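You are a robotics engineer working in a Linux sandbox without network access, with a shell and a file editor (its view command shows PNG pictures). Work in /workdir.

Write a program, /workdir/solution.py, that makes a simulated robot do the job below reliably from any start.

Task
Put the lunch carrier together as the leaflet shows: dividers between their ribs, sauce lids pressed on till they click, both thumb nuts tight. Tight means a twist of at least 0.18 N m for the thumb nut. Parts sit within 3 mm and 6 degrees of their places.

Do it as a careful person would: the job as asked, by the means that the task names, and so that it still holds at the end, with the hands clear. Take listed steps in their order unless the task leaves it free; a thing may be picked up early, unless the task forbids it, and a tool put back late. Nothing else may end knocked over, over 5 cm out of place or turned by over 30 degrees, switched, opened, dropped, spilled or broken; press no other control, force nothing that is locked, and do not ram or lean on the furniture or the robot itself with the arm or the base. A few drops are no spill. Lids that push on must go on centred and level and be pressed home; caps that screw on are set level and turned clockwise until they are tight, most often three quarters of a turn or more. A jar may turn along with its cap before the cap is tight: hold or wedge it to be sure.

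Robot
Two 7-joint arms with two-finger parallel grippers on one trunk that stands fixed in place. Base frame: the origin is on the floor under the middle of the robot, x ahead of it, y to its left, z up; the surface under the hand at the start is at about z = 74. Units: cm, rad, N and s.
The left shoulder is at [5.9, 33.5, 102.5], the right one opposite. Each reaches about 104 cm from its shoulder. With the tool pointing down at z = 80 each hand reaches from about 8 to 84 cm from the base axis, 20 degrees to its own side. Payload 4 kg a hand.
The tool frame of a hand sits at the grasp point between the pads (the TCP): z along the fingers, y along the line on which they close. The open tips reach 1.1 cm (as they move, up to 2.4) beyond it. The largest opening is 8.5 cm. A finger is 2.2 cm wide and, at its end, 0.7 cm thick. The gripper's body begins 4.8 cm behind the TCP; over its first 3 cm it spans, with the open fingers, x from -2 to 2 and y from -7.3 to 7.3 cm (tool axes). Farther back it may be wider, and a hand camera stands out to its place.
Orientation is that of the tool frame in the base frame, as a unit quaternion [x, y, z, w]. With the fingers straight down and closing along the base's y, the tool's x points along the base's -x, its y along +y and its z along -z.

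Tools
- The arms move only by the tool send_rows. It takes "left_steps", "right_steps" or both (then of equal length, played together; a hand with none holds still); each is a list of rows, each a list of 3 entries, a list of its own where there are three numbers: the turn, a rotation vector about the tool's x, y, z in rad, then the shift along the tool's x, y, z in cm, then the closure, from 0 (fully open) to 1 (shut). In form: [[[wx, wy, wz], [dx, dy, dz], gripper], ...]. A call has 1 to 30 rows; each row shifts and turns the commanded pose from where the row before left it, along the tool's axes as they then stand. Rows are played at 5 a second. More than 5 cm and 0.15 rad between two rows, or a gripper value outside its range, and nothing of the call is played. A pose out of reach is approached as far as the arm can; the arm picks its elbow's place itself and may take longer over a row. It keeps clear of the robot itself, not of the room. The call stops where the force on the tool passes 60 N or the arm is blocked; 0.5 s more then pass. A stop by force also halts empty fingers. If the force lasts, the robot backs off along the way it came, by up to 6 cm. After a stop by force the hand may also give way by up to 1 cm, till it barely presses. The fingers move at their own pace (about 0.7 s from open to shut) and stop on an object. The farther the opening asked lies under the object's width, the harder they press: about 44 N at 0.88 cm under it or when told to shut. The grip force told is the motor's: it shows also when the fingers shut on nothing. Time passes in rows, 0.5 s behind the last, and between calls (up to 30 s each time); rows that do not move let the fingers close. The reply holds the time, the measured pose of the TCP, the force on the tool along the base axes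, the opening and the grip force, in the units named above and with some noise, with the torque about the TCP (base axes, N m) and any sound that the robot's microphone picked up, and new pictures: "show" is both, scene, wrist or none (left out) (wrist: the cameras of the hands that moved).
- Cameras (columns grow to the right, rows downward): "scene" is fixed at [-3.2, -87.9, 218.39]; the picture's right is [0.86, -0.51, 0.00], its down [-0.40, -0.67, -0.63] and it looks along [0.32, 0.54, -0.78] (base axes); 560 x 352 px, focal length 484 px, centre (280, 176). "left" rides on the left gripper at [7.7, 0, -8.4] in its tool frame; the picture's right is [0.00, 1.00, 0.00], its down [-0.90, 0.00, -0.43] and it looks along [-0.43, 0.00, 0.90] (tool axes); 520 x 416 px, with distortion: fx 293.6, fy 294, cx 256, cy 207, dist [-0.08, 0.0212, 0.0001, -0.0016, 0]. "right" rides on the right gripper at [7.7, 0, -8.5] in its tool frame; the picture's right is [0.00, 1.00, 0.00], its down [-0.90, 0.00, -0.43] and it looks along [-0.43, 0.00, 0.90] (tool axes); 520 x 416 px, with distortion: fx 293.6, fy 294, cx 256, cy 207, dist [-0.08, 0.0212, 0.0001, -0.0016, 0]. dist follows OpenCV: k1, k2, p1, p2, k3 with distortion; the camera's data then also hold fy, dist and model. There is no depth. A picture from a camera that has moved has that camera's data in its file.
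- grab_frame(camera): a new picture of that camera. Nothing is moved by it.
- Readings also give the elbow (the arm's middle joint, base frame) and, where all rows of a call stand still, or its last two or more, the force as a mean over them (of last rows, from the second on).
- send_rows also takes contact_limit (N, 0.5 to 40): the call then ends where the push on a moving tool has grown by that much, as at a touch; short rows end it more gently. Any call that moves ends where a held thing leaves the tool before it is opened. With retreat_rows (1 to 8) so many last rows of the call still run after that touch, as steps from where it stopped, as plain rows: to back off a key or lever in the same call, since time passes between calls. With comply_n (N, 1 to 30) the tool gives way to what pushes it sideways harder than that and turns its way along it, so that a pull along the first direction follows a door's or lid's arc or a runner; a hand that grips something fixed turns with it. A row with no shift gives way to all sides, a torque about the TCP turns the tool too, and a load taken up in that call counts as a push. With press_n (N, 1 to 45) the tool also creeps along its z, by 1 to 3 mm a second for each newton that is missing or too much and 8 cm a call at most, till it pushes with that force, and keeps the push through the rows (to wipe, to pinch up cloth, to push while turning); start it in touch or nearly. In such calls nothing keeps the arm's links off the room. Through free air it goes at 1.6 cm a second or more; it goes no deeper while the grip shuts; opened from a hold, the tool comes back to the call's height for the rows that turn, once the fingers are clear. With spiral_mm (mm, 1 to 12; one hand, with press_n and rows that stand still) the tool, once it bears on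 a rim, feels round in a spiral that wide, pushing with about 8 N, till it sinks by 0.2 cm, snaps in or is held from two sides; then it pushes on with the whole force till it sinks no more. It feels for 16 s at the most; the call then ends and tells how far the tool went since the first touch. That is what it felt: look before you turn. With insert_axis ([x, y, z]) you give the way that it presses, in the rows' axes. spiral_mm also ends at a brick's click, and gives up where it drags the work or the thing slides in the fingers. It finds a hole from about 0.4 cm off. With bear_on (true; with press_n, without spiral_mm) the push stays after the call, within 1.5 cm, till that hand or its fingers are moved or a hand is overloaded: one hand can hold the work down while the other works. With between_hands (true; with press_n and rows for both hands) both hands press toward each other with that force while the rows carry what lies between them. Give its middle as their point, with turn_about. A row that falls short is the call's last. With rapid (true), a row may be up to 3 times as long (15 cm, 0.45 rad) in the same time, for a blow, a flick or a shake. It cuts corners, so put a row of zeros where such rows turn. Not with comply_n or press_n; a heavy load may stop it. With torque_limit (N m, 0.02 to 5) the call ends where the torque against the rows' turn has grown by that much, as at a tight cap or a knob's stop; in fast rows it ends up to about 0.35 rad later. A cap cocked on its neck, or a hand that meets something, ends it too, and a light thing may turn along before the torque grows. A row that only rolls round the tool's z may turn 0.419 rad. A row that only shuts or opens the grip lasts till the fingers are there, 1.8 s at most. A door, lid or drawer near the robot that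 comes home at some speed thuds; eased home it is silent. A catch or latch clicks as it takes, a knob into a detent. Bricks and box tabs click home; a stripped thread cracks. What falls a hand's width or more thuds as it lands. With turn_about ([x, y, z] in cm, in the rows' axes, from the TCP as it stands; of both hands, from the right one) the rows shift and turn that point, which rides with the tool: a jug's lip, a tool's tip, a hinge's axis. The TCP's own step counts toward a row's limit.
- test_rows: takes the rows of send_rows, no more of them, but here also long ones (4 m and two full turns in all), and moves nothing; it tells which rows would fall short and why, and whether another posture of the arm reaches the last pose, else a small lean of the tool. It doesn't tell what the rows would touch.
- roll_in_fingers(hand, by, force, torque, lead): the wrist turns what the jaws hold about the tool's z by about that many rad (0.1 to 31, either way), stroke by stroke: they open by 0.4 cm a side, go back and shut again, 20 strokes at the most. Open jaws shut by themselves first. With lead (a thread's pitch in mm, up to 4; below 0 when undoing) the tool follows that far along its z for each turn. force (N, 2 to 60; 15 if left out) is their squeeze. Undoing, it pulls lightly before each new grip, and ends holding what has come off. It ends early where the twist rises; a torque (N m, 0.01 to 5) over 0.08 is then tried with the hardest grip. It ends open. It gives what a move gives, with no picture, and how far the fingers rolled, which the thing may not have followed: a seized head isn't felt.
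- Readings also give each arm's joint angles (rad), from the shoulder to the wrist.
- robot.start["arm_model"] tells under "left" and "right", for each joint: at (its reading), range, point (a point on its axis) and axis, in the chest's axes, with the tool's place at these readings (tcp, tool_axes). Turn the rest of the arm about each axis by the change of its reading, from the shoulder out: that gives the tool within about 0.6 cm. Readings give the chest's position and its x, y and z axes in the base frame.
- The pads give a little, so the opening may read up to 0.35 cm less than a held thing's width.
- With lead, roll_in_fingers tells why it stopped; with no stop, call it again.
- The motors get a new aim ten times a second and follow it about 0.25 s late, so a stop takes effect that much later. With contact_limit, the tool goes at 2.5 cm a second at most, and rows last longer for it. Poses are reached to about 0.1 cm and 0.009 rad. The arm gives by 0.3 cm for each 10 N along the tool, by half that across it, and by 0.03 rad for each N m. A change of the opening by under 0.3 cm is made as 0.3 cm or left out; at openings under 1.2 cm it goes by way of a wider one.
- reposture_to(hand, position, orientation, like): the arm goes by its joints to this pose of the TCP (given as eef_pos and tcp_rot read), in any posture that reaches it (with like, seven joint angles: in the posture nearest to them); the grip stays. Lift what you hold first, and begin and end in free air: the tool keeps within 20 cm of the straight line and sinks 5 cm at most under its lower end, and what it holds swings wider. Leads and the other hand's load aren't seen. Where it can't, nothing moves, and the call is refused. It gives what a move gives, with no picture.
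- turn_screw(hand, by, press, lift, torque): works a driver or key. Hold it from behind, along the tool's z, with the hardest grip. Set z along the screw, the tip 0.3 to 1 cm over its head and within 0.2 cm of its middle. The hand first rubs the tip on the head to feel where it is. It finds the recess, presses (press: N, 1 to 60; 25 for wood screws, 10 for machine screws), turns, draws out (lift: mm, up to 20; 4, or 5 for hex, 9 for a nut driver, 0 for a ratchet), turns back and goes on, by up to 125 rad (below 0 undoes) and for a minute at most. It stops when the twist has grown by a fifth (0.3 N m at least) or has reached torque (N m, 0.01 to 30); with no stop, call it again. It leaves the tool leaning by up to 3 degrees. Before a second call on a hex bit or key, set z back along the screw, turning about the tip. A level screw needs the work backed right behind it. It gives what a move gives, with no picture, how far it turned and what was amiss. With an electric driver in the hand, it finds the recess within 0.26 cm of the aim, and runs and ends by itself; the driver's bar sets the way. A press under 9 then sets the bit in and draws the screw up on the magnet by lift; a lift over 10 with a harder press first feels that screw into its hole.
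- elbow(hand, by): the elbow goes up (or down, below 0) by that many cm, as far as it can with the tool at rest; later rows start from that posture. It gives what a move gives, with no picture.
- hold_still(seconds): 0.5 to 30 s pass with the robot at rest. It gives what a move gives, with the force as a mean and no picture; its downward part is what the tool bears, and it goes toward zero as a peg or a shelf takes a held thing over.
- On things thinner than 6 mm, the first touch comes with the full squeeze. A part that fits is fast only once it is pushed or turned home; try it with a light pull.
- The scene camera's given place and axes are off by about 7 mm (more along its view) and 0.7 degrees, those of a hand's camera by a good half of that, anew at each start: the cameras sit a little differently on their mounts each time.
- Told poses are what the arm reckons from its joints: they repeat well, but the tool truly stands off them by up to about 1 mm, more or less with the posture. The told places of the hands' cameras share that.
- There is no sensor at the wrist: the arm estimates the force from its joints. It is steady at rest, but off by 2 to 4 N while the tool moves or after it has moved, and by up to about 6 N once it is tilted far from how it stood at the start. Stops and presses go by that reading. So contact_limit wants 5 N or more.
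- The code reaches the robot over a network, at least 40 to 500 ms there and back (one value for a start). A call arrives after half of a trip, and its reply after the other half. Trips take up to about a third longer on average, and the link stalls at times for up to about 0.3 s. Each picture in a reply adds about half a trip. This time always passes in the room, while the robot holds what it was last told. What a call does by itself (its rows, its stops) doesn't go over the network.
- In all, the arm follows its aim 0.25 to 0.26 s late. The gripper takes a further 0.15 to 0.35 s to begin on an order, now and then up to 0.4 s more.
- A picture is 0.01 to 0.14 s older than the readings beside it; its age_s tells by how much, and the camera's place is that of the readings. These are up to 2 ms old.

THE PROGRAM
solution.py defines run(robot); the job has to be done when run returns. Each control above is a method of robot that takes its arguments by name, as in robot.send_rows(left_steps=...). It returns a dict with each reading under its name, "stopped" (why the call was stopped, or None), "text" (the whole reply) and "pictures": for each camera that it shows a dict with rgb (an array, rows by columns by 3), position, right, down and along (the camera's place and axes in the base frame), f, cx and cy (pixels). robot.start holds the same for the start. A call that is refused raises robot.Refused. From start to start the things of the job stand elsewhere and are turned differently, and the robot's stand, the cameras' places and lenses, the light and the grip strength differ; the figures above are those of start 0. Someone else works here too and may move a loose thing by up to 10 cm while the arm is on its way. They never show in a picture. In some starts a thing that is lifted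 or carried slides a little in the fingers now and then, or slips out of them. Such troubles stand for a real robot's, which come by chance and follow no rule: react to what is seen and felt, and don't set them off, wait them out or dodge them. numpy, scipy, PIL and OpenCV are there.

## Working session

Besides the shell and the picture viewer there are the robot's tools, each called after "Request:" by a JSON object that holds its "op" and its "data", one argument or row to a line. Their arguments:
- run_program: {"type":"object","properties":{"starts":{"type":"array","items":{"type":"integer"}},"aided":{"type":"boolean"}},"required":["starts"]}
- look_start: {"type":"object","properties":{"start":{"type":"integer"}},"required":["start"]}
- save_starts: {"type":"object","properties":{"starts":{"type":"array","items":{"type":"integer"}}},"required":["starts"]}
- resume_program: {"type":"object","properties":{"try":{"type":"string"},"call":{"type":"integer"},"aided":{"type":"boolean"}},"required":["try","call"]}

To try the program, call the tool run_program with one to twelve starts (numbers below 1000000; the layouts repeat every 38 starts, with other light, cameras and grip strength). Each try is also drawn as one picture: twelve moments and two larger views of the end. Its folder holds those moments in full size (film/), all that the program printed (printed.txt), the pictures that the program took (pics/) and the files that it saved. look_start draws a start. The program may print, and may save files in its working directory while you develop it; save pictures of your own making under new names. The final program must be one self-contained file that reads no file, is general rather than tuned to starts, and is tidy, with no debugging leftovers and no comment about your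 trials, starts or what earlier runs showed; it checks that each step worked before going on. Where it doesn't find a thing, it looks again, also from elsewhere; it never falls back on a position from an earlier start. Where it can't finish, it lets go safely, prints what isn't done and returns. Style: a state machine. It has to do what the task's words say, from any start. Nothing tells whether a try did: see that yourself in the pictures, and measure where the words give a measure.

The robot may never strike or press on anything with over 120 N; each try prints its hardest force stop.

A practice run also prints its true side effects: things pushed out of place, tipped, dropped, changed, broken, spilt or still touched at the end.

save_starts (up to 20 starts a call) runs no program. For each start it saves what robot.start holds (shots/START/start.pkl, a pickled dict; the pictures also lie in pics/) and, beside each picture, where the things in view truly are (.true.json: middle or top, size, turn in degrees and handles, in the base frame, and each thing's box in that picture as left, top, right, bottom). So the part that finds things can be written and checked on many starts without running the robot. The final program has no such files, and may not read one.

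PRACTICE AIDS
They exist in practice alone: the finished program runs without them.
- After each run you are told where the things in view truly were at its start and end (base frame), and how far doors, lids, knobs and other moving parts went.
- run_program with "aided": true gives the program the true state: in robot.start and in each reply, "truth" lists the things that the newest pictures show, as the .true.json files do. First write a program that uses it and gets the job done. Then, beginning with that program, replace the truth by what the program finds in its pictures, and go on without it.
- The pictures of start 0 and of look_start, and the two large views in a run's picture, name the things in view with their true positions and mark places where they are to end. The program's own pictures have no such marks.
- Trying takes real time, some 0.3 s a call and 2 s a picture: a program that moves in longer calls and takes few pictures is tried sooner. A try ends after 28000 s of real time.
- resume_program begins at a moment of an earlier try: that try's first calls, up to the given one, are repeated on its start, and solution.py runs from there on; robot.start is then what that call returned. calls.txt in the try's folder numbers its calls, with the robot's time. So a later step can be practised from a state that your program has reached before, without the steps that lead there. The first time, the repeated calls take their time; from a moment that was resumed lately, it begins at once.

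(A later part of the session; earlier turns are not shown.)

```bash
cd /workdir && cat src/e_find.py
```

```text
# ---------------------------------------------------------------- finding parts

class Stack:
    """The edges of several views, carried onto level planes in a box of space and averaged there.

    An edge that truly lies in one of the planes lands on the same spot from all views.
    """
    CELL, LAYER = 0.25, 0.4

    def __init__(self, views, low, high):
        self.low = np.array(low, float)
        size = np.ceil(np.subtract(high, low)[:2]).astype(int)
        heights = np.arange(low[2], high[2] + self.LAYER, self.LAYER)
        x, y = np.meshgrid(*(start + 0.375 + np.arange(count) for start, count in zip(low, size)), indexing="ij")
        self.field = np.zeros((len(heights), *(4 * size), 2), np.float32)
        for layer, z in zip(self.field, heights):
            points, count = np.stack([x, y, 0 * x + z], -1), 0.5
            for view in views:
                seen = view.shows(points.reshape(-1, 3)).reshape(x.shape)
                if seen.any():
                    pixel = view.project(points)
                    flow = [unit(view.project(points + 0.01 * axis) - pixel) for axis in (X, Y)]
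                    seen, pixel, along_x, along_y = (cv2.resize(a.astype(np.float32), None, fx=4, fy=4)
                                                     for a in (seen, pixel, *flow))
                    layer += self.carried(sample(view.field(1.5), pixel), along_x, along_y) * seen[..., None]
                    count = count + seen[..., None]
            layer /= count

    @staticmethod
    def carried(field, along_x, along_y):
        """Doubled edge normals of the picture as doubled normals in the plane."""
        power, angle = cv2.cartToPolar(field[..., 0], field[..., 1])
        cos, sin = np.cos(angle / 2), np.sin(angle / 2)
        x, y = (along[..., 0] * cos + along[..., 1] * sin for along in (along_x, along_y))
        return np.stack([x * x - y * y, 2 * x * y], -1) * (np.minimum(power, 1) / (x * x + y * y + 1e-6))[..., None]

    def peaks(self, shape, turns, floors, count):
        """The likeliest poses of a shape that has one of the turns and rests on one of the floors."""
        margin, (layers, rows, columns, _) = 40, self.field.shape
        padded = np.pad(np.moveaxis(self.field, 3, 0), ((0, 0), (0, 0), (margin, margin), (margin, margin)))
        best, choice, poses = np.full((rows, columns), -1, np.float32), np.zeros((rows, columns), int), []
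        for turn in turns:
            point, _, visible = outline(shape, turn.T @ UP * 200)
            point, tangent = point @ turn.T, shape.tangent @ turn.T
            usable = np.flatnonzero(visible & (np.abs(tangent[:, 2]) < 0.75) & (np.linalg.norm(point, axis=1) < 9.5))
            usable = usable[::len(usable) // 70 + 1]
            normals = -doubled(unit(tangent[usable, :2])).astype(np.float32)
            for floor in floors:
                T = pose(UP * (floor - shape.lowest(turn)), turn)
                cells = np.rint((point[usable] + UP * (T[2, 3] - self.low[2])) / (self.CELL, self.CELL, self.LAYER))
                score = np.zeros((rows, columns), np.float32)
                for (i, j, k), (a, b) in zip(cells.astype(int) + (margin, margin, 0), normals):
                    window = padded[:, min(max(k, 0), layers - 1), i:i + rows, j:j + columns]
                    score += a * window[0] + b * window[1]
                score /= len(usable) + 4
                choice[score > best] = len(poses)
                best = np.maximum(best, score)
                poses.append(T)
        tops = np.argwhere(best == cv2.dilate(best, np.ones((11, 11), np.uint8)))
        tops = sorted(tops, key=lambda cell: -best[tuple(cell)])[:count]
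        self.scores = [best[tuple(cell)] for cell in tops]  #dbg
        return [moved(poses[choice[i, j]], (self.low[0] + i * self.CELL, self.low[1] + j * self.CELL, 0)) for i, j in tops]


def colour_of(views, shape, T, others=()):
    """The Lab colour of the skin where the views meet it most squarely, clear of reflections."""
    points, outward = apply(T, shape.skin), unit(shape.skin - shape.box.mean(0)) @ T[:3, :3].T
    colours, facing = [np.array([[50.0, 0.0, 0.0]])], [[-1.0]]
    for view in views:
        seen = view.shows(points, [(shape, T), *others])
        colours.append(sample(view.lab, view.project(points)[None])[0][seen])
        facing.append((unit(view.place[:3, 3] - points) * outward).sum(1)[seen])
    facing = np.hstack(facing)
    return np.median(np.vstack(colours)[facing >= np.percentile(facing, 70)], axis=0)


def hue(colour):
    return math.atan2(colour[2], colour[1]) / DEG


def colour_suits(kind, colour):
    chroma = math.hypot(*colour[1:])
    if kind == "divider":
        return chroma > 20 and 94 < hue(colour) < 160
    if kind in ("cup", "cap"):
        return chroma > 30 and 30 < hue(colour) < 98
    return kind != "nut" or (colour[0] < 40 and chroma < 14)


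def polish(views, shape, T, others):
    """A fit from a rough pose."""
    near = [view for view in views if view.shows(apply(T, shape.skin)).any()]
    starts = [moved(T, turn=UP * angle * DEG) for angle in (-3, 0, 3)]
    T = search(near, shape, starts, grid((0.4, 0.4, 0.6), 0.2), 1.5, others)
    return Fit(near, shape, T, (1, 1, 0.15, 0.1), others, widths=(4, 3, 2, 1.5, 1.2))


ROUND = ("lid", "cup", "cap", "nut")


def spins(kind, step):
    """The turns about its own axis that a part of this kind can be told apart by."""
    return [np.eye(3)] if kind in ROUND else [rot(UP * angle * DEG) for angle in np.arange(0, 180, step)]


def attitudes(kind):
    """All the ways a fallen part may lie."""
    if kind in ("divider", "bar"):
        return [spin @ rot(Y * pitch * DEG) @ rot(X * roll * DEG) for spin in spins(kind, 5)
                for pitch in (-20, -8, 0, 8, 20) for roll in (-90, -65, -35, 0, 35, 65, 90, 180)]
    leans = [(lean * DEG, math.ceil(1 + 24 * math.sin(lean * DEG))) for lean in range(0, 181, 15)]
    return [rot(heading(2 * math.pi * k / count) * lean) for lean, count in leans for k in range(count)]


# ---------------------------------------------------------------- what is known of the table

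STOCK = dict(frame=1, pot=3, lid=3, bar=1, divider=2, cup=2, cap=2, nut=2)
TABLE, BOARD = 74.0, 0.8
AREA = np.array([(36.0, -52.0, TABLE), (92.0, 78.0, TABLE + 7)])
FOUND, SEEN = 0.42, 0.3


class Part:
    def __init__(self, kind, T, tint=None):
        self.kind, self.shape, self.T, self.tint = kind, SHAPES[kind], T, tint
        self.colour, self.built, self.lost = None, False, False

    @property
    def middle(self):
        return apply(self.T, self.shape.box.mean(0))

    @property
    def bottom(self):
        return self.T[2, 3] + self.shape.lowest(self.T[:3, :3])

    def __str__(self):
        return f"{self.colour} {self.kind}" if self.colour else self.kind


class Scene:
    """The parts with their poses, and where the table is flat."""

    def __init__(self):
        self.parts, self.rough, self.hull, self.back = [], None, None, AREA[1, 0]

    def of(self, kind):
        return [part for part in self.parts if part.kind == kind]

    def near(self, T, *without):
        return [(p.shape, p.T) for p in self.parts if p not in without and not p.lost and apart(p.T, T) < 22]

    def obstacles(self, *without):
        return Obstacles([(p.shape, p.T) for p in self.parts if p not in without], self.back)

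    def candidates(self, views, poses, kind, count, *without):
        """New parts of this kind at some of the rough poses, with their support, the best first."""
        found, known = [], [p for p in self.parts if p not in without and not p.lost]
        for T in poses:
            part, others = Part(kind, T), self.near(T, *without)
            if len(found) < count and not any(self.same_place(part, other) for other in known) \
                    and colour_suits(kind, colour_of(views, part.shape, T, others)):
                if kind == "pot" and tilt_of(T) > 0:
                    starts = [T @ pose(matrix=spin) for spin in spins(kind, 4)]
                    T = search(views, part.shape, starts, grid((0.3, 0.3, 0.3), 0.3), 2.0, others, ["ear"])
                fit = polish(views, part.shape, T, others)
                found.append((fit.support(), Part(kind, fit.T, colour_of(views, part.shape, fit.T, others))))
        found.sort(key=lambda entry: -entry[0])
        log("    candidates", kind, [f"{s:.2f} {desc(p.T)}" for s, p in found[:4]])  #dbg
        return [(support, part) for support, part in found if colour_suits(kind, part.tint)
                and not any(self.same_place(part, other) for other in known)]

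    @staticmethod
    def same_place(part, other):
        offset = part.middle - other.middle
        return math.hypot(*offset[:2]) < 1.6 and abs(offset[2]) < (1.2 if other.built else 3)

    def take_stock(self, views, kinds, least):
        """Finds the parts of these kinds anew, all over the table."""
        self.parts, stack = [], Stack(views, *AREA)
        for kind in kinds:
            poses = stack.peaks(SHAPES[kind], spins(kind, 4), (TABLE, TABLE + BOARD), 40)
            for support, part in self.candidates(views, poses, kind, STOCK[kind] + 2):
                if support > least and len(self.of(kind)) < STOCK[kind] \
                        and not any(self.same_place(part, other) for other in self.parts):
                    self.parts.append(part)
        power = np.linalg.norm(stack.field[:3], axis=3).max(0)
        self.rough = (power > 0.38).astype(np.uint8)

    def missing(self):
        return [kind for kind, count in STOCK.items() if len(self.of(kind)) < count]

    def settle_stock(self):
        """Names the parts by their colours, and takes the ground among them for the work."""
        *pale, red = sorted(self.of("pot"), key=lambda part: part.tint[1])
        blue, white = sorted(pale, key=lambda part: part.tint[0] + part.tint[2])
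        blue.colour, white.colour, red.colour = "blue", "white", "red"
        for kind in ("cup", "cap"):
            orange, yellow = sorted(self.of(kind), key=lambda part: hue(part.tint))
            orange.colour, yellow.colour = "orange", "yellow"
        self.hull = cv2.convexHull(np.float32([part.T[:2, 3] for part in self.parts]))
        self.back = max(apply(part.T, part.shape.balls)[:, 0].max() for part in self.parts) + 2
        for part in self.parts:
            if part.kind in ROUND or part.kind == "frame":
                i, j = self.cells(part.T[:3, 3])
                cv2.circle(self.rough, (int(j), int(i)), int((part.shape.box[1, 0] + 1.4) / Stack.CELL), 0, -1)
        _, labels, stats, _ = cv2.connectedComponentsWithStats(self.rough)
        self.rough[np.hypot(stats[:, 2], stats[:, 3])[labels] * Stack.CELL < 7] = 0

    @staticmethod
    def cells(points):
        return np.rint((points - AREA[0])[..., :2] / Stack.CELL).astype(int).T

    def flat_spots(self, shape, yaws):
        """Poses at which the shape would stand on flat ground, each with its room from any step."""
        room = cv2.distanceTransform(1 - self.rough, cv2.DIST_L2, 5) * Stack.CELL
        foot = shape.balls[shape.balls[:, 2] < 1.7]
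        for x, y in itertools.product(*(np.arange(low + 9, high - 9) for low, high in AREA.T[:2])):
            centre = room[tuple(self.cells(np.array([x, y, 0])))]
            if centre > shape.box[1, 1] and cv2.pointPolygonTest(self.hull, (x, y), True) > -1:
                for T in (level(x, y, TABLE, yaw) for yaw in yaws):
                    if room[tuple(self.cells(apply(T, foot)))].min() > 0.5:
                        yield T, centre

    def refit(self, part, views, reach, spread, *without):
        """Fits a part near where it is thought to be, and moves it there if the pictures bear that out."""
        others = self.near(part.T, part, *without)
        angles = [0] if part.kind in ROUND else np.arange(-3, 3.1, 1.5) * reach * DEG
        starts = [moved(part.T, turn=UP * angle) for angle in angles]
        T = search(views, part.shape, starts, grid((reach, reach, 0), reach / 8), 1.5, others)
        fit = Fit(views, part.shape, T, spread, others, prior=part.T)
        log("  refit", part, desc(fit.T), "moved", (fit.T - part.T)[:3, 3], "sup", fit.support(), len(fit.trust), fit.doubt[:3])  #dbg
        show(views, part.shape, fit.T, others)  #dbg
        if fit.support() > SEEN:
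            part.T, part.lost = fit.T, False
        return fit

    def carry_along(self, before, after, *without):
        """Moves all that is built as one of its parts has moved on the table."""
        change = level(*after[:2, 3], 0, yaw_of(after)) @ inv(level(*before[:2, 3], 0, yaw_of(before)))
        for part in self.parts:
            if part.built and part not in without:
                part.T = change @ part.T

    def review(self, views, *without):
        """Notes which of the loose parts in view are no longer at their places, and looks for them."""
        gone = []
        for part in self.parts:
            if not (part.built or part in without):
                others = self.near(part.T, part, *without)
                skin = apply(part.T, part.shape.skin)
                clear = [view for view in views if view.shows(skin, others).mean() > 0.85]
                if clear and Fit(clear, part.shape, part.T, (0.3, 0.3, 0.03, 0.03), others).support() < SEEN:
                    gone.append(part)
        for part in gone:
            log("  gone", part, desc(part.T))  #dbg
            part.lost = True
        for part in gone:
            self.locate(part, views, 14, False, *without)

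    def locate(self, part, views, reach, fallen, *without):
        """Searches for a loose part round where it last was.  True if it is found."""
        low, high = part.T[:3, 3] - reach - 6, part.T[:3, 3] + reach + 6
        stack = Stack(views, (*low[:2], TABLE), (*high[:2], TABLE + (26 if fallen else 7)))
        poses = stack.peaks(part.shape, spins(part.kind, 4), (TABLE, TABLE + BOARD), 12)
        found = self.candidates(views, poses, part.kind, 3, part, *without)
        if fallen:
            floors = {TABLE, TABLE + BOARD, *(round(p.T[2, 3] + p.shape.box[1, 2], 1) for p in self.parts
                                              if p.built and p.kind != "frame")}
            poses = stack.peaks(part.shape, attitudes(part.kind), sorted(floors), 12)
            found += self.candidates(views, poses, part.kind, 5, part, *without)
        for support, new in sorted(found, key=lambda entry: -entry[0]):
            alike = min(self.of(part.kind), key=lambda p: np.linalg.norm((p.tint - new.tint) * (0.3, 1, 1)))
            if support > FOUND and (alike is part or not part.colour):
                part.T, part.lost = new.T, False
                log("  located", part, desc(part.T), support)  #dbg
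                show(views, part.shape, part.T, self.near(part.T, part, *without))  #dbg
                return True
        return False

    def locate_carrier(self, views, *without):
        """Searches for the carrier by its topmost round part, then for its rods.  True if it is found."""
        frame = self.of("frame")[0]
        top = max((p for p in self.parts if p.built and p.kind in ("frame", "pot", "lid")), key=lambda p: p.T[2, 3])
        stack = Stack(views, top.T[:3, 3] - (20, 20, 0), top.T[:3, 3] + (20, 20, 6))
        best, best_support = None, FOUND
        for T in stack.peaks(top.shape, spins(top.kind, 4), [top.T[2, 3]], 3):
            fit = polish(views, top.shape, T, [])
            if fit.support() > best_support and abs(fit.T[2, 3] - top.T[2, 3]) < 0.4:
                best, best_support = fit.T, fit.support()
        if best is None:
            return False
        before = frame.T
        self.carry_along(before, level(*best[:2, 3], 0, yaw_of(before)))
        before = frame.T
        starts = [moved(before, turn=UP * angle * DEG) for angle in np.arange(-90, 90, 1.5)]
        others = [(p.shape, p.T) for p in self.parts if p.built and p is not frame]
        self.carry_along(before, search(views, frame.shape, starts, grid((0.2, 0.2, 0), 0.1), 1.5, others))
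        log("  carrier", desc(frame.T))  #dbg
        return True
```

```bash
cd /workdir && cat src/f_arm.py src/g_plan.py
```

```text
# ---------------------------------------------------------------- the hand's bulk

DOWN = np.diag([-1.0, 1.0, -1.0])
FULL_GAP = 8.5


def tool_pose(position, yaw, lean=0.0):
    """A tool pointing down, its camera toward the robot at yaw 0.  A lean raises the camera."""
    return pose(position, rot(UP * yaw) @ DOWN @ rot(Y * lean))


def hand_boxes(gap):
    """Lower and upper corners of boxes in the tool frame that enclose one half (y > 0) of the hand."""
    tip, half = tip_reach(gap), gap / 2
    spans = np.array([
        (-1.1, 1.1, half, half + 0.7, tip - 3.75, tip),
        (-0.8, 0.8, half, half + 1.35, tip - 3.75, tip - 0.6),
        (-1.4, 1.4, half, half + 2.5, tip - 5.4, tip - 3.4),
        (-2.0, 2.0, half, half + 3.2, -4.8, tip - 4.9),
        (-2.0, 2.0, -1.0, max(6.4, half + 3.1), -9.0, -4.6),
        (-3.2, 3.2, -1.0, 4.3, -10.0, -7.4),
        (6.3, 9.6, -1.0, 1.2, -11.7, -8.55),
        (5.8, 6.6, -1.0, 0.5, -13.0, -10.4),
        (4.8, 5.8, -1.0, 0.5, -13.0, -10.7),
        (3.4, 4.8, -1.0, 0.5, -13.0, -11.15),
        (-5.35, -3.4, -1.0, 1.6, -12.1, -8.3),
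        (3.5, 6.9, -1.0, 4.5, -16.5, -14.15)])
    return spans[:, 0::2], spans[:, 1::2]


def box_distance(points, low, high):
    beyond = np.maximum(low - points, points - high)
    return np.linalg.norm(np.maximum(beyond, 0), axis=-1) + np.minimum(beyond.max(-1), 0)


def box_corners(low, high):
    return np.array([np.where(pick, high, low) for pick in np.ndindex(2, 2, 2)]).reshape(-1, 3)


class Obstacles:
    """The parts as clouds of small balls, the table, and the leaflet that leans behind them."""

    def __init__(self, items, back):
        self.balls = np.vstack([apply(T, shape.balls) for shape, T in items] + [np.zeros((0, 3))])
        self.radii = np.hstack([shape.radii for shape, _ in items] + [np.zeros(0)])
        self.back = back

    def clearance(self, tool, gap, load=None):
        """The least distance of the hand, and of a (shape, pose in the hand) load, from anything."""
        low, high = hand_boxes(gap)
        corners = box_corners(low, high)
        corners = apply(tool, np.vstack([corners, corners * (1, -1, 1)]))
        least = (self.back + 0.35 * (corners[:, 2] - TABLE) - corners[:, 0]).min()
        least = min(least, corners[:, 2].min() - TABLE + 1.0)
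        near = np.linalg.norm(self.balls[:, :2] - tool[:2, 3], axis=1) < 22
        if near.any():
            local, radii = apply(inv(tool), self.balls[near]), self.radii[near]
            folded = np.column_stack([local[:, 0], np.abs(local[:, 1]), local[:, 2]])
            radial = np.linalg.norm(local[:, :2], axis=1)
            distance = box_distance(folded[:, None], low, high).min(1)
            for radius, z in ((3.6, -10.0), (4.7, -14.2)):
                distance = np.minimum(distance, np.maximum(radial - radius, local[:, 2] - z))
            if load:
                distance = np.minimum(distance, box_distance(apply(inv(load[1]), local), *load[0].box))
            least = min(least, (distance - radii).min())
        return float(least)


# ---------------------------------------------------------------- moving an arm

class Setback(Exception):
    """A step did not go as it should."""


class Arm:
    """One arm: its latest readings, where it can go, and straight moves made of rows."""
    STRETCH, WRIST = 73.0, 31.0

    def __init__(self, robot, name):
        self.robot, self.name, self.side = robot, name, 1 if name == "left" else -1
        chest = pose(robot.start["chest position"], np.transpose(robot.start["chest axes"]))
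        self.shoulder = apply(chest, (5.9, 33.5 * self.side, 0.0))
        self.camera = Camera(robot.start["pictures"][name])
        self.parking = tool_pose((40, 46 * self.side, 106), self.side * 60 * DEG)
        self.asked = FULL_GAP
        self.read(robot.start)

    def read(self, reply):
        self.reply, self.stopped = reply, reply.get("stopped")
        turn = Rotation.from_quat(reply[self.name + "_tcp_rot"]).as_matrix()
        self.tool = pose(reply[self.name + "_eef_pos"], turn)
        self.gap = max(0.0, reply[self.name + "_finger_gap"])
        self.force = np.array(reply[self.name + "_wrist_force"])
        self.torque = np.array(reply[self.name + "_ft_torque"])

    def span(self, T):
        """From the shoulder to the wrist."""
        return T[:3, 3] - self.WRIST * T[:3, 2] - self.shoulder

    def azimuth(self, T):
        span = self.span(T)
        return math.atan2(span[1], span[0])

    def attitude(self, T):
        """The tool's swing away from straight down, and its yaw as the last joint counts it."""
        axis = np.cross(-UP, T[:3, 2])
        swing = unit(axis) * math.atan2(np.linalg.norm(axis), -T[2, 2])
        middle = self.azimuth(T) + self.side * 165 * DEG
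        return swing, middle + wrap(yaw_of(rot(-swing) @ T[:3, :3] @ DOWN) - middle)

    def reaches(self, T, spare=0.0):
        span, wound = self.span(T), self.side * (self.attitude(T)[1] - self.azimuth(T))
        length = np.linalg.norm(span)
        if not (30 < length < self.STRETCH - spare and 8 * DEG < wound < 320 * DEG):
            return False
        bend = math.acos((length ** 2 + 31.4 ** 2 - 42.1 ** 2) / (2 * 31.4 * length))
        rise = math.asin(span[2] / length) - 0.8 * bend
        forearm = heading(self.azimuth(T)) * math.cos(rise) + UP * math.sin(rise)
        return forearm @ T[:3, 2] > math.cos(112 * DEG)

    def drawn_in(self, T):
        """T, brought toward the shoulder at the same height if it lies too far out."""
        span = self.span(T)
        excess = np.linalg.norm(span[:2]) - math.sqrt(max((self.STRETCH - 0.3) ** 2 - span[2] ** 2, 400))
        return moved(T, -heading(self.azimuth(T)) * max(excess, 0.0))

    def between(self, A, B, shares):
        """Poses on the way from A to B that keep the last joint inside its range."""
        (swing_a, yaw_a), (swing_b, yaw_b) = self.attitude(A), self.attitude(B)
        return [pose(A[:3, 3] + s * (B - A)[:3, 3],
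                     rot(swing_a + s * (swing_b - swing_a)) @ rot(UP * (yaw_a + s * (yaw_b - yaw_a))) @ DOWN)
                for s in shares]

    def effort(self, A, B, shift, turn):
        """How many steps of the given size lead from A to B."""
        (swing_a, yaw_a), (swing_b, yaw_b) = self.attitude(A), self.attitude(B)
        angle = math.hypot(np.linalg.norm(swing_b - swing_a), yaw_b - yaw_a)
        return max(np.linalg.norm((B - A)[:3, 3]) / shift, angle / turn)

    def rows(self, targets, pace):
        """Rows from the present pose through the targets, easing in and out of each."""
        rows, start = [], self.tool
        for target in targets:
            effort = self.effort(start, target, pace, 0.125)
            steps = np.ones(max(1, math.ceil(effort)))
            if effort * pace > 3:
                steps = np.hstack([0.25, 0.6, steps[1:], 0.6, 0.25])
            poses = [start] + self.between(start, target, np.cumsum(steps) / steps.sum())
            for A, B in zip(poses, poses[1:]):
                step = inv(A) @ B
                rows.append([rotvec(step).tolist(), step[:3, 3].tolist(), self.closure])
            start = target
        return rows

    def rest(self, count=1):
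        return [[[0.0] * 3, [0.0] * 3, self.closure]] * count

    def send(self, rows, show=None, **options):
        """Plays the rows.  True if nothing stopped them."""
        for first in range(0, len(rows), 30):
            if show and first + 30 >= len(rows):
                options["show"] = show
            self.read(self.robot.send_rows(**{self.name + "_steps": rows[first:first + 30]}, **options))
            if "left the tool" in (self.stopped or ""):
                raise Setback("it slipped out of the fingers")
            if self.stopped:
                break
        return not self.stopped

    def is_at(self, T):
        return np.linalg.norm((self.tool - T)[:3, 3]) < 0.8 and np.linalg.norm(rotvec(inv(self.tool) @ T)) < 0.06

    def move(self, *targets, pace=4.5):
        """A move through free air."""
        for _ in range(2):
            if not self.send(self.rows(targets, pace)):
                raise Setback(f"the {self.name} hand met something on its way")
            if self.is_at(targets[-1]):
                return
            log("  short", (self.tool - targets[-1])[:3, 3], self.reply["text"][:300])  #dbg
            targets = targets[-1:]
            if np.linalg.norm((self.tool - targets[0])[:3, 3]) > 3:
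                break
        raise Setback(f"the {self.name} arm fell short")

    def feel(self, target, limit=7, pace=0.5):
        """A slow move that ends at a touch.  True if it got through."""
        for _ in range(4):
            before = self.tool
            if self.send(self.rows([target], pace), contact_limit=limit):
                return True
            if np.linalg.norm((self.tool - before)[:3, 3]) < 0.2:
                break
        return False

    def settle(self, target, tolerance=0.04):
        """Goes to the target and corrects what friction in the joints leaves over.  False at a touch."""
        for _ in range(5):
            error = (self.tool - target)[:3, 3]
            if math.hypot(*error[:2]) < tolerance and abs(error[2]) < 0.15 \
                    and np.linalg.norm(rotvec(inv(self.tool) @ target)) < 0.006:
                break
            if not self.feel(moved(target, 0.25 * error * (np.linalg.norm(error) < 0.3)), 10):
                return False
        return True

    def unwind(self, T):
        """Goes to T in the plain posture: elbow up, and the last joint as `attitude` counts it."""
        wound = self.side * (self.attitude(T)[1] - self.azimuth(T))
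        like = [-self.side * self.azimuth(T) - 0.1, 0.3, -0.4, 1.6, 0.1, 1.3, math.pi - wound]
        try:
            self.read(self.robot.reposture_to(hand=self.name, position=T[:3, 3].tolist(), like=like,
                                              orientation=Rotation.from_matrix(T[:3, :3]).as_quat().tolist()))
        except self.robot.Refused as refusal:  #dbg
            log("REFUSED", refusal)  #dbg
        except self.robot.Refused:
            pass
        self.move(T)

    @property
    def closure(self):
        return float(np.clip(1 - self.asked / FULL_GAP, 0, 1))

    def grip(self, gap):
        self.asked = gap
        self.send(self.rest(2))

    @property
    def holding(self):
        return self.gap > self.asked + 0.13 and self.reply[self.name + "_grasp_force"] > 4

    def look(self):
        """A picture from where the hand stands."""
        self.send(self.rest(), show="wrist")
        view = view_of(self.camera, self.reply["pictures"][self.name], self.tool[:3, 3], self.gap)
        self.tool = view.tool
        record(self, view)  #dbg
        return view


# ---------------------------------------------------------------- grips, seats and ways

class Grip:
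    """How a kind of part is held: its width there, the openings before and after, and the
    places (x, y, z, yaw) of the finger tips on it, the preferred ones first."""

    def __init__(self, width, opening, release, places, squeeze=0.0, over_floor=False):
        self.width, self.opening, self.release, self.places = width, opening, release, places
        self.squeeze, self.over_floor = squeeze, over_floor

    def grasps(self):
        """Poses of the tool in the part's frame, each with a cost."""
        for lean in (0, -5, 5, -10, 10, -15, 15, -22, 22):
            lift = 1.1 * abs(math.sin(lean * DEG)) * self.over_floor
            for k, (x, y, z, yaw) in enumerate(self.places):
                tool = tool_pose((x, y, z + lift), yaw * DEG, lean * DEG) @ level(z=-tip_reach(self.width))
                yield tool, abs(lean) / 4 + 0.3 * k


def on_wall(angle, yaw):
    return (*(5.15 * heading((90 + angle) * DEG))[:2], 3.3, angle + yaw)


GRIPS = dict(
    frame=Grip(0.76, 3.0, 2.8, [(ROD_X, 0, 15.8, 90), (ROD_X, 0, 15.8, -90)]),
    pot=Grip(0.4, 2.6, 1.4, [on_wall(angle, yaw) for angle in (0, 20, -20) for yaw in (0, 180)]),
    divider=Grip(0.29, 1.8, 1.3, [(-1.5, 0, z, 0) for z in (1.4, 1.8, 2.2)]),
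    lid=Grip(1.97, 3.8, 2.9, [(0, 0, 0.5, 0)], over_floor=True),
    cup=Grip(0.7, 1.9, 1.4, [(0, 1.63, 0.8, 0), (0, 1.63, 0.8, 180)], over_floor=True),
    cap=Grip(4.15, 5.8, 4.7, [(0.3, 0, 0.3, 0)], squeeze=3.6, over_floor=True),
    bar=Grip(1.52, 3.6, 2.6, [(0, 0, 2.8, 0)]),
    nut=Grip(2.52, 4.4, 3.4, [(0, 0, 0.4, 0)], over_floor=True))


def turns(kind):
    """The turns about its own axis that leave a part of this kind as it is."""
    return [level(yaw=angle * DEG) for angle in range(0, 360, 15 if kind in ROUND else 180)]


class Seat:
    """Where a part is to be let go: on a base part, or on the table if there is none.

    The part first meets its base `entry` cm higher up.  At a loose seat it is left to drop the rest.
    """

    def __init__(self, base, offset, entry, cost=0.0, loose=False):
        self.base, self.offset, self.entry, self.cost, self.loose = base, offset, entry, cost, loose

    @property
    def goal(self):
        if self.base is None:
            return self.offset
        height = self.offset[2, 3] + self.entry
        return level(*apply(self.base.T, UP * height) - UP * height, yaw_of(self.base.T)) @ self.offset


def best_end(arm, obstacles, kind, seats, grasp, gap, start, least=0.1):
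    """Cost, seat and turn for the best way to have the part at one of the seats with this grasp."""
    best = None
    for seat, turn in itertools.product(seats, turns(kind)):
        T = seat.goal @ turn
        rise = max(seat.entry + 2, TABLE + ROD_TOP + 1.5 - T[2, 3] if seat.base else 0)
        cost = seat.cost + 0.3 * arm.effort(start, T @ grasp, 100, 1.0)
        if (best and cost > best[0]) or not (arm.reaches(T @ grasp) and arm.reaches(T @ level(z=rise) @ grasp)):
            continue
        room = min(obstacles.clearance(T @ level(z=h) @ grasp, gap) for h in (0, 0.7, 1.5, 3, 5, 7.5, 10, 13))
        cost += 0.5 / min(max(room, 0.1), 2.0) + 30 * max(0.1 - room, 0)
        if room > least and (best is None or cost < best[0]):
            best = cost, seat, turn
    return best


class Task:
    """Taking one part to one of its seats, with the arm and the grasp that suit best."""

    def __init__(self, scene, arms, part, seats):
        self.part, self.seats, self.grip = part, seats, GRIPS[part.kind]
        self.cost, self.arm, self.grasp = math.inf, None, None
        self.held, self.seat, self.turn, self.misses = None, None, None, 0
        obstacles, lying = scene.obstacles(part), [Seat(None, part.T, 2.0)]
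        for (grasp, cost), arm in itertools.product(self.grip.grasps(), arms):
            cost += 0.05 * np.linalg.norm(part.T[:2, 3] - arm.shoulder[:2])
            if cost > self.cost or (part.kind == "nut" and seats[0].base and grasp[2, 2] > -0.999):
                continue
            pick = best_end(arm, obstacles, part.kind, lying, grasp, self.grip.opening, arm.parking)
            drop = pick and best_end(arm, obstacles, part.kind, seats, grasp, self.grip.release,
                                     part.T @ pick[2] @ grasp)
            if drop and cost + pick[0] + drop[0] < self.cost:
                self.cost, self.arm, self.grasp = cost + pick[0] + drop[0], arm, pick[2] @ grasp

    @property
    def load(self):
        return self.part.shape, self.held

    def tool_at(self, height):
        """The tool's pose when the held part is this high over its seat."""
        return self.seat.goal @ self.turn @ level(z=height) @ inv(self.held)

    def height(self):
        """How high the held part is over its seat."""
        return (inv(self.seat.goal) @ self.arm.tool @ self.held)[2, 3]


def hang(tool, load):
    """How far the finger tips or the load reach below the TCP."""
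    if load is None:
        return 2.5
    return max(2.5, tool[2, 3] - apply(tool @ load[1], load[0].balls)[:, 2].min())


def flight(arm, obstacles, start, target, load, floor):
    """The two ends of the lowest clear level way from over the start to over the target."""
    lowest = max(start[2, 3], target[2, 3], floor + max(hang(start, load), hang(target, load)))
    for height in np.arange(lowest, lowest + 40):
        A, B = (arm.drawn_in(raised(T, height - T[2, 3])) for T in (start, target))
        way = arm.between(A, B, np.linspace(0, 1, math.ceil(arm.effort(A, B, 1.5, 0.15)) + 2))
        if all(obstacles.clearance(T, max(arm.gap, arm.asked), load) > 1.2 for T in way):
            return A, B
    raise Setback("there is no clear way")


def plumb(arm, T, over):
    """A stop between T and a pose over it that keeps the way upright as long as the arm reaches."""
    heights = [h for h in np.arange(over[2, 3] - T[2, 3], 0, -0.5) if arm.reaches(raised(T, h))]
    return [raised(T, heights[0])] if heights and apart(T, over) > 0.2 else []


def way(arm, obstacles, start, target, load, floor):
    """The stops on the way to the target: up, across and down."""
    A, B = flight(arm, obstacles, start, target, load, floor)
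    stops = [start, *plumb(arm, start, A), A, B, *plumb(arm, target, B)]
    return [T for before, T in zip(stops, stops[1:])
            if min(arm.effort(before, T, 0.3, 0.02), arm.effort(T, target, 0.3, 0.02)) > 1] + [target]


def low_way(scene, arm, part, target, load):
    """The stops for carrying a part to the carrier: low and round other things, and up only beside it."""
    obstacles, carrier, best = scene.obstacles(part), scene.of("frame")[0].T, None
    floor, radius = TABLE + 4, 9.5 + part.shape.box[1, 0]
    if apart(part.T, carrier) > radius:
        for angle in np.arange(-105, 106, 21) * DEG:
            foot = level(*(carrier[:3, 3] + radius * heading(angle))[:2], floor)
            foot = moved(target, foot[:3, 3] - (target @ load[1])[:3, 3])
            if arm.reaches(foot) and arm.reaches(raised(foot, target[2, 3] - foot[2, 3])):
                end = flight(arm, obstacles, arm.tool, foot, load, floor)[1]
                cost = end[2, 3] + 0.2 * apart(arm.tool, foot)
                if best is None or cost < best[0]:
                    best = cost, end
    if best is None or best[1][2, 3] > target[2, 3] - 3:
        return way(arm, obstacles, arm.tool, target, load, floor)
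    return way(arm, obstacles, arm.tool, best[1], load, floor) + way(arm, obstacles, best[1], target, load, floor)


def vantage(scene, arm, part, over, task=None):
    """A pose near the given one from which the camera learns the most about a part."""
    carried = [task.part] if task else []
    obstacles, others = scene.obstacles(*carried), scene.near(part.T, part, *carried)
    gap = max(arm.gap, arm.asked)

    def knowledge(tool):
        spot = Viewpoint(arm.camera, tool, gap, [(task.part.shape, tool @ task.held)] if task else [])
        J = Trace(spot, part.shape, part.T, others).motion(part.T[:3, 3] + UP * part.shape.box[1, 2])
        return J.T @ J

    known, best = knowledge(over) + np.diag([1, 1, 100, 1e4, 1e4, 10]), None
    clear = max(0.0, TABLE + ROD_TOP + 1.5 + hang(over, task and task.load) - over[2, 3]) * part.built
    for x, y, z in itertools.product((-6, -3, 0, 3, 6), (-8, -4, 0, 4, 8), (0.5, 3.5)):
        tool = arm.drawn_in(raised(over, clear + z) @ level(x, y))
        if arm.reaches(tool) and obstacles.clearance(tool, gap, task and task.load) > 1.2:
            doubt = np.diag(np.linalg.inv(known + knowledge(tool)))
            cost = (doubt @ (1, 1, 0.3, 0, 0, 40 * (part.kind not in ROUND))) * (1 + math.hypot(x, y) / 30)
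            if best is None or cost < best[0]:
                best = cost, tool
    return best[1] if best else arm.drawn_in(raised(over, clear + 3))
```

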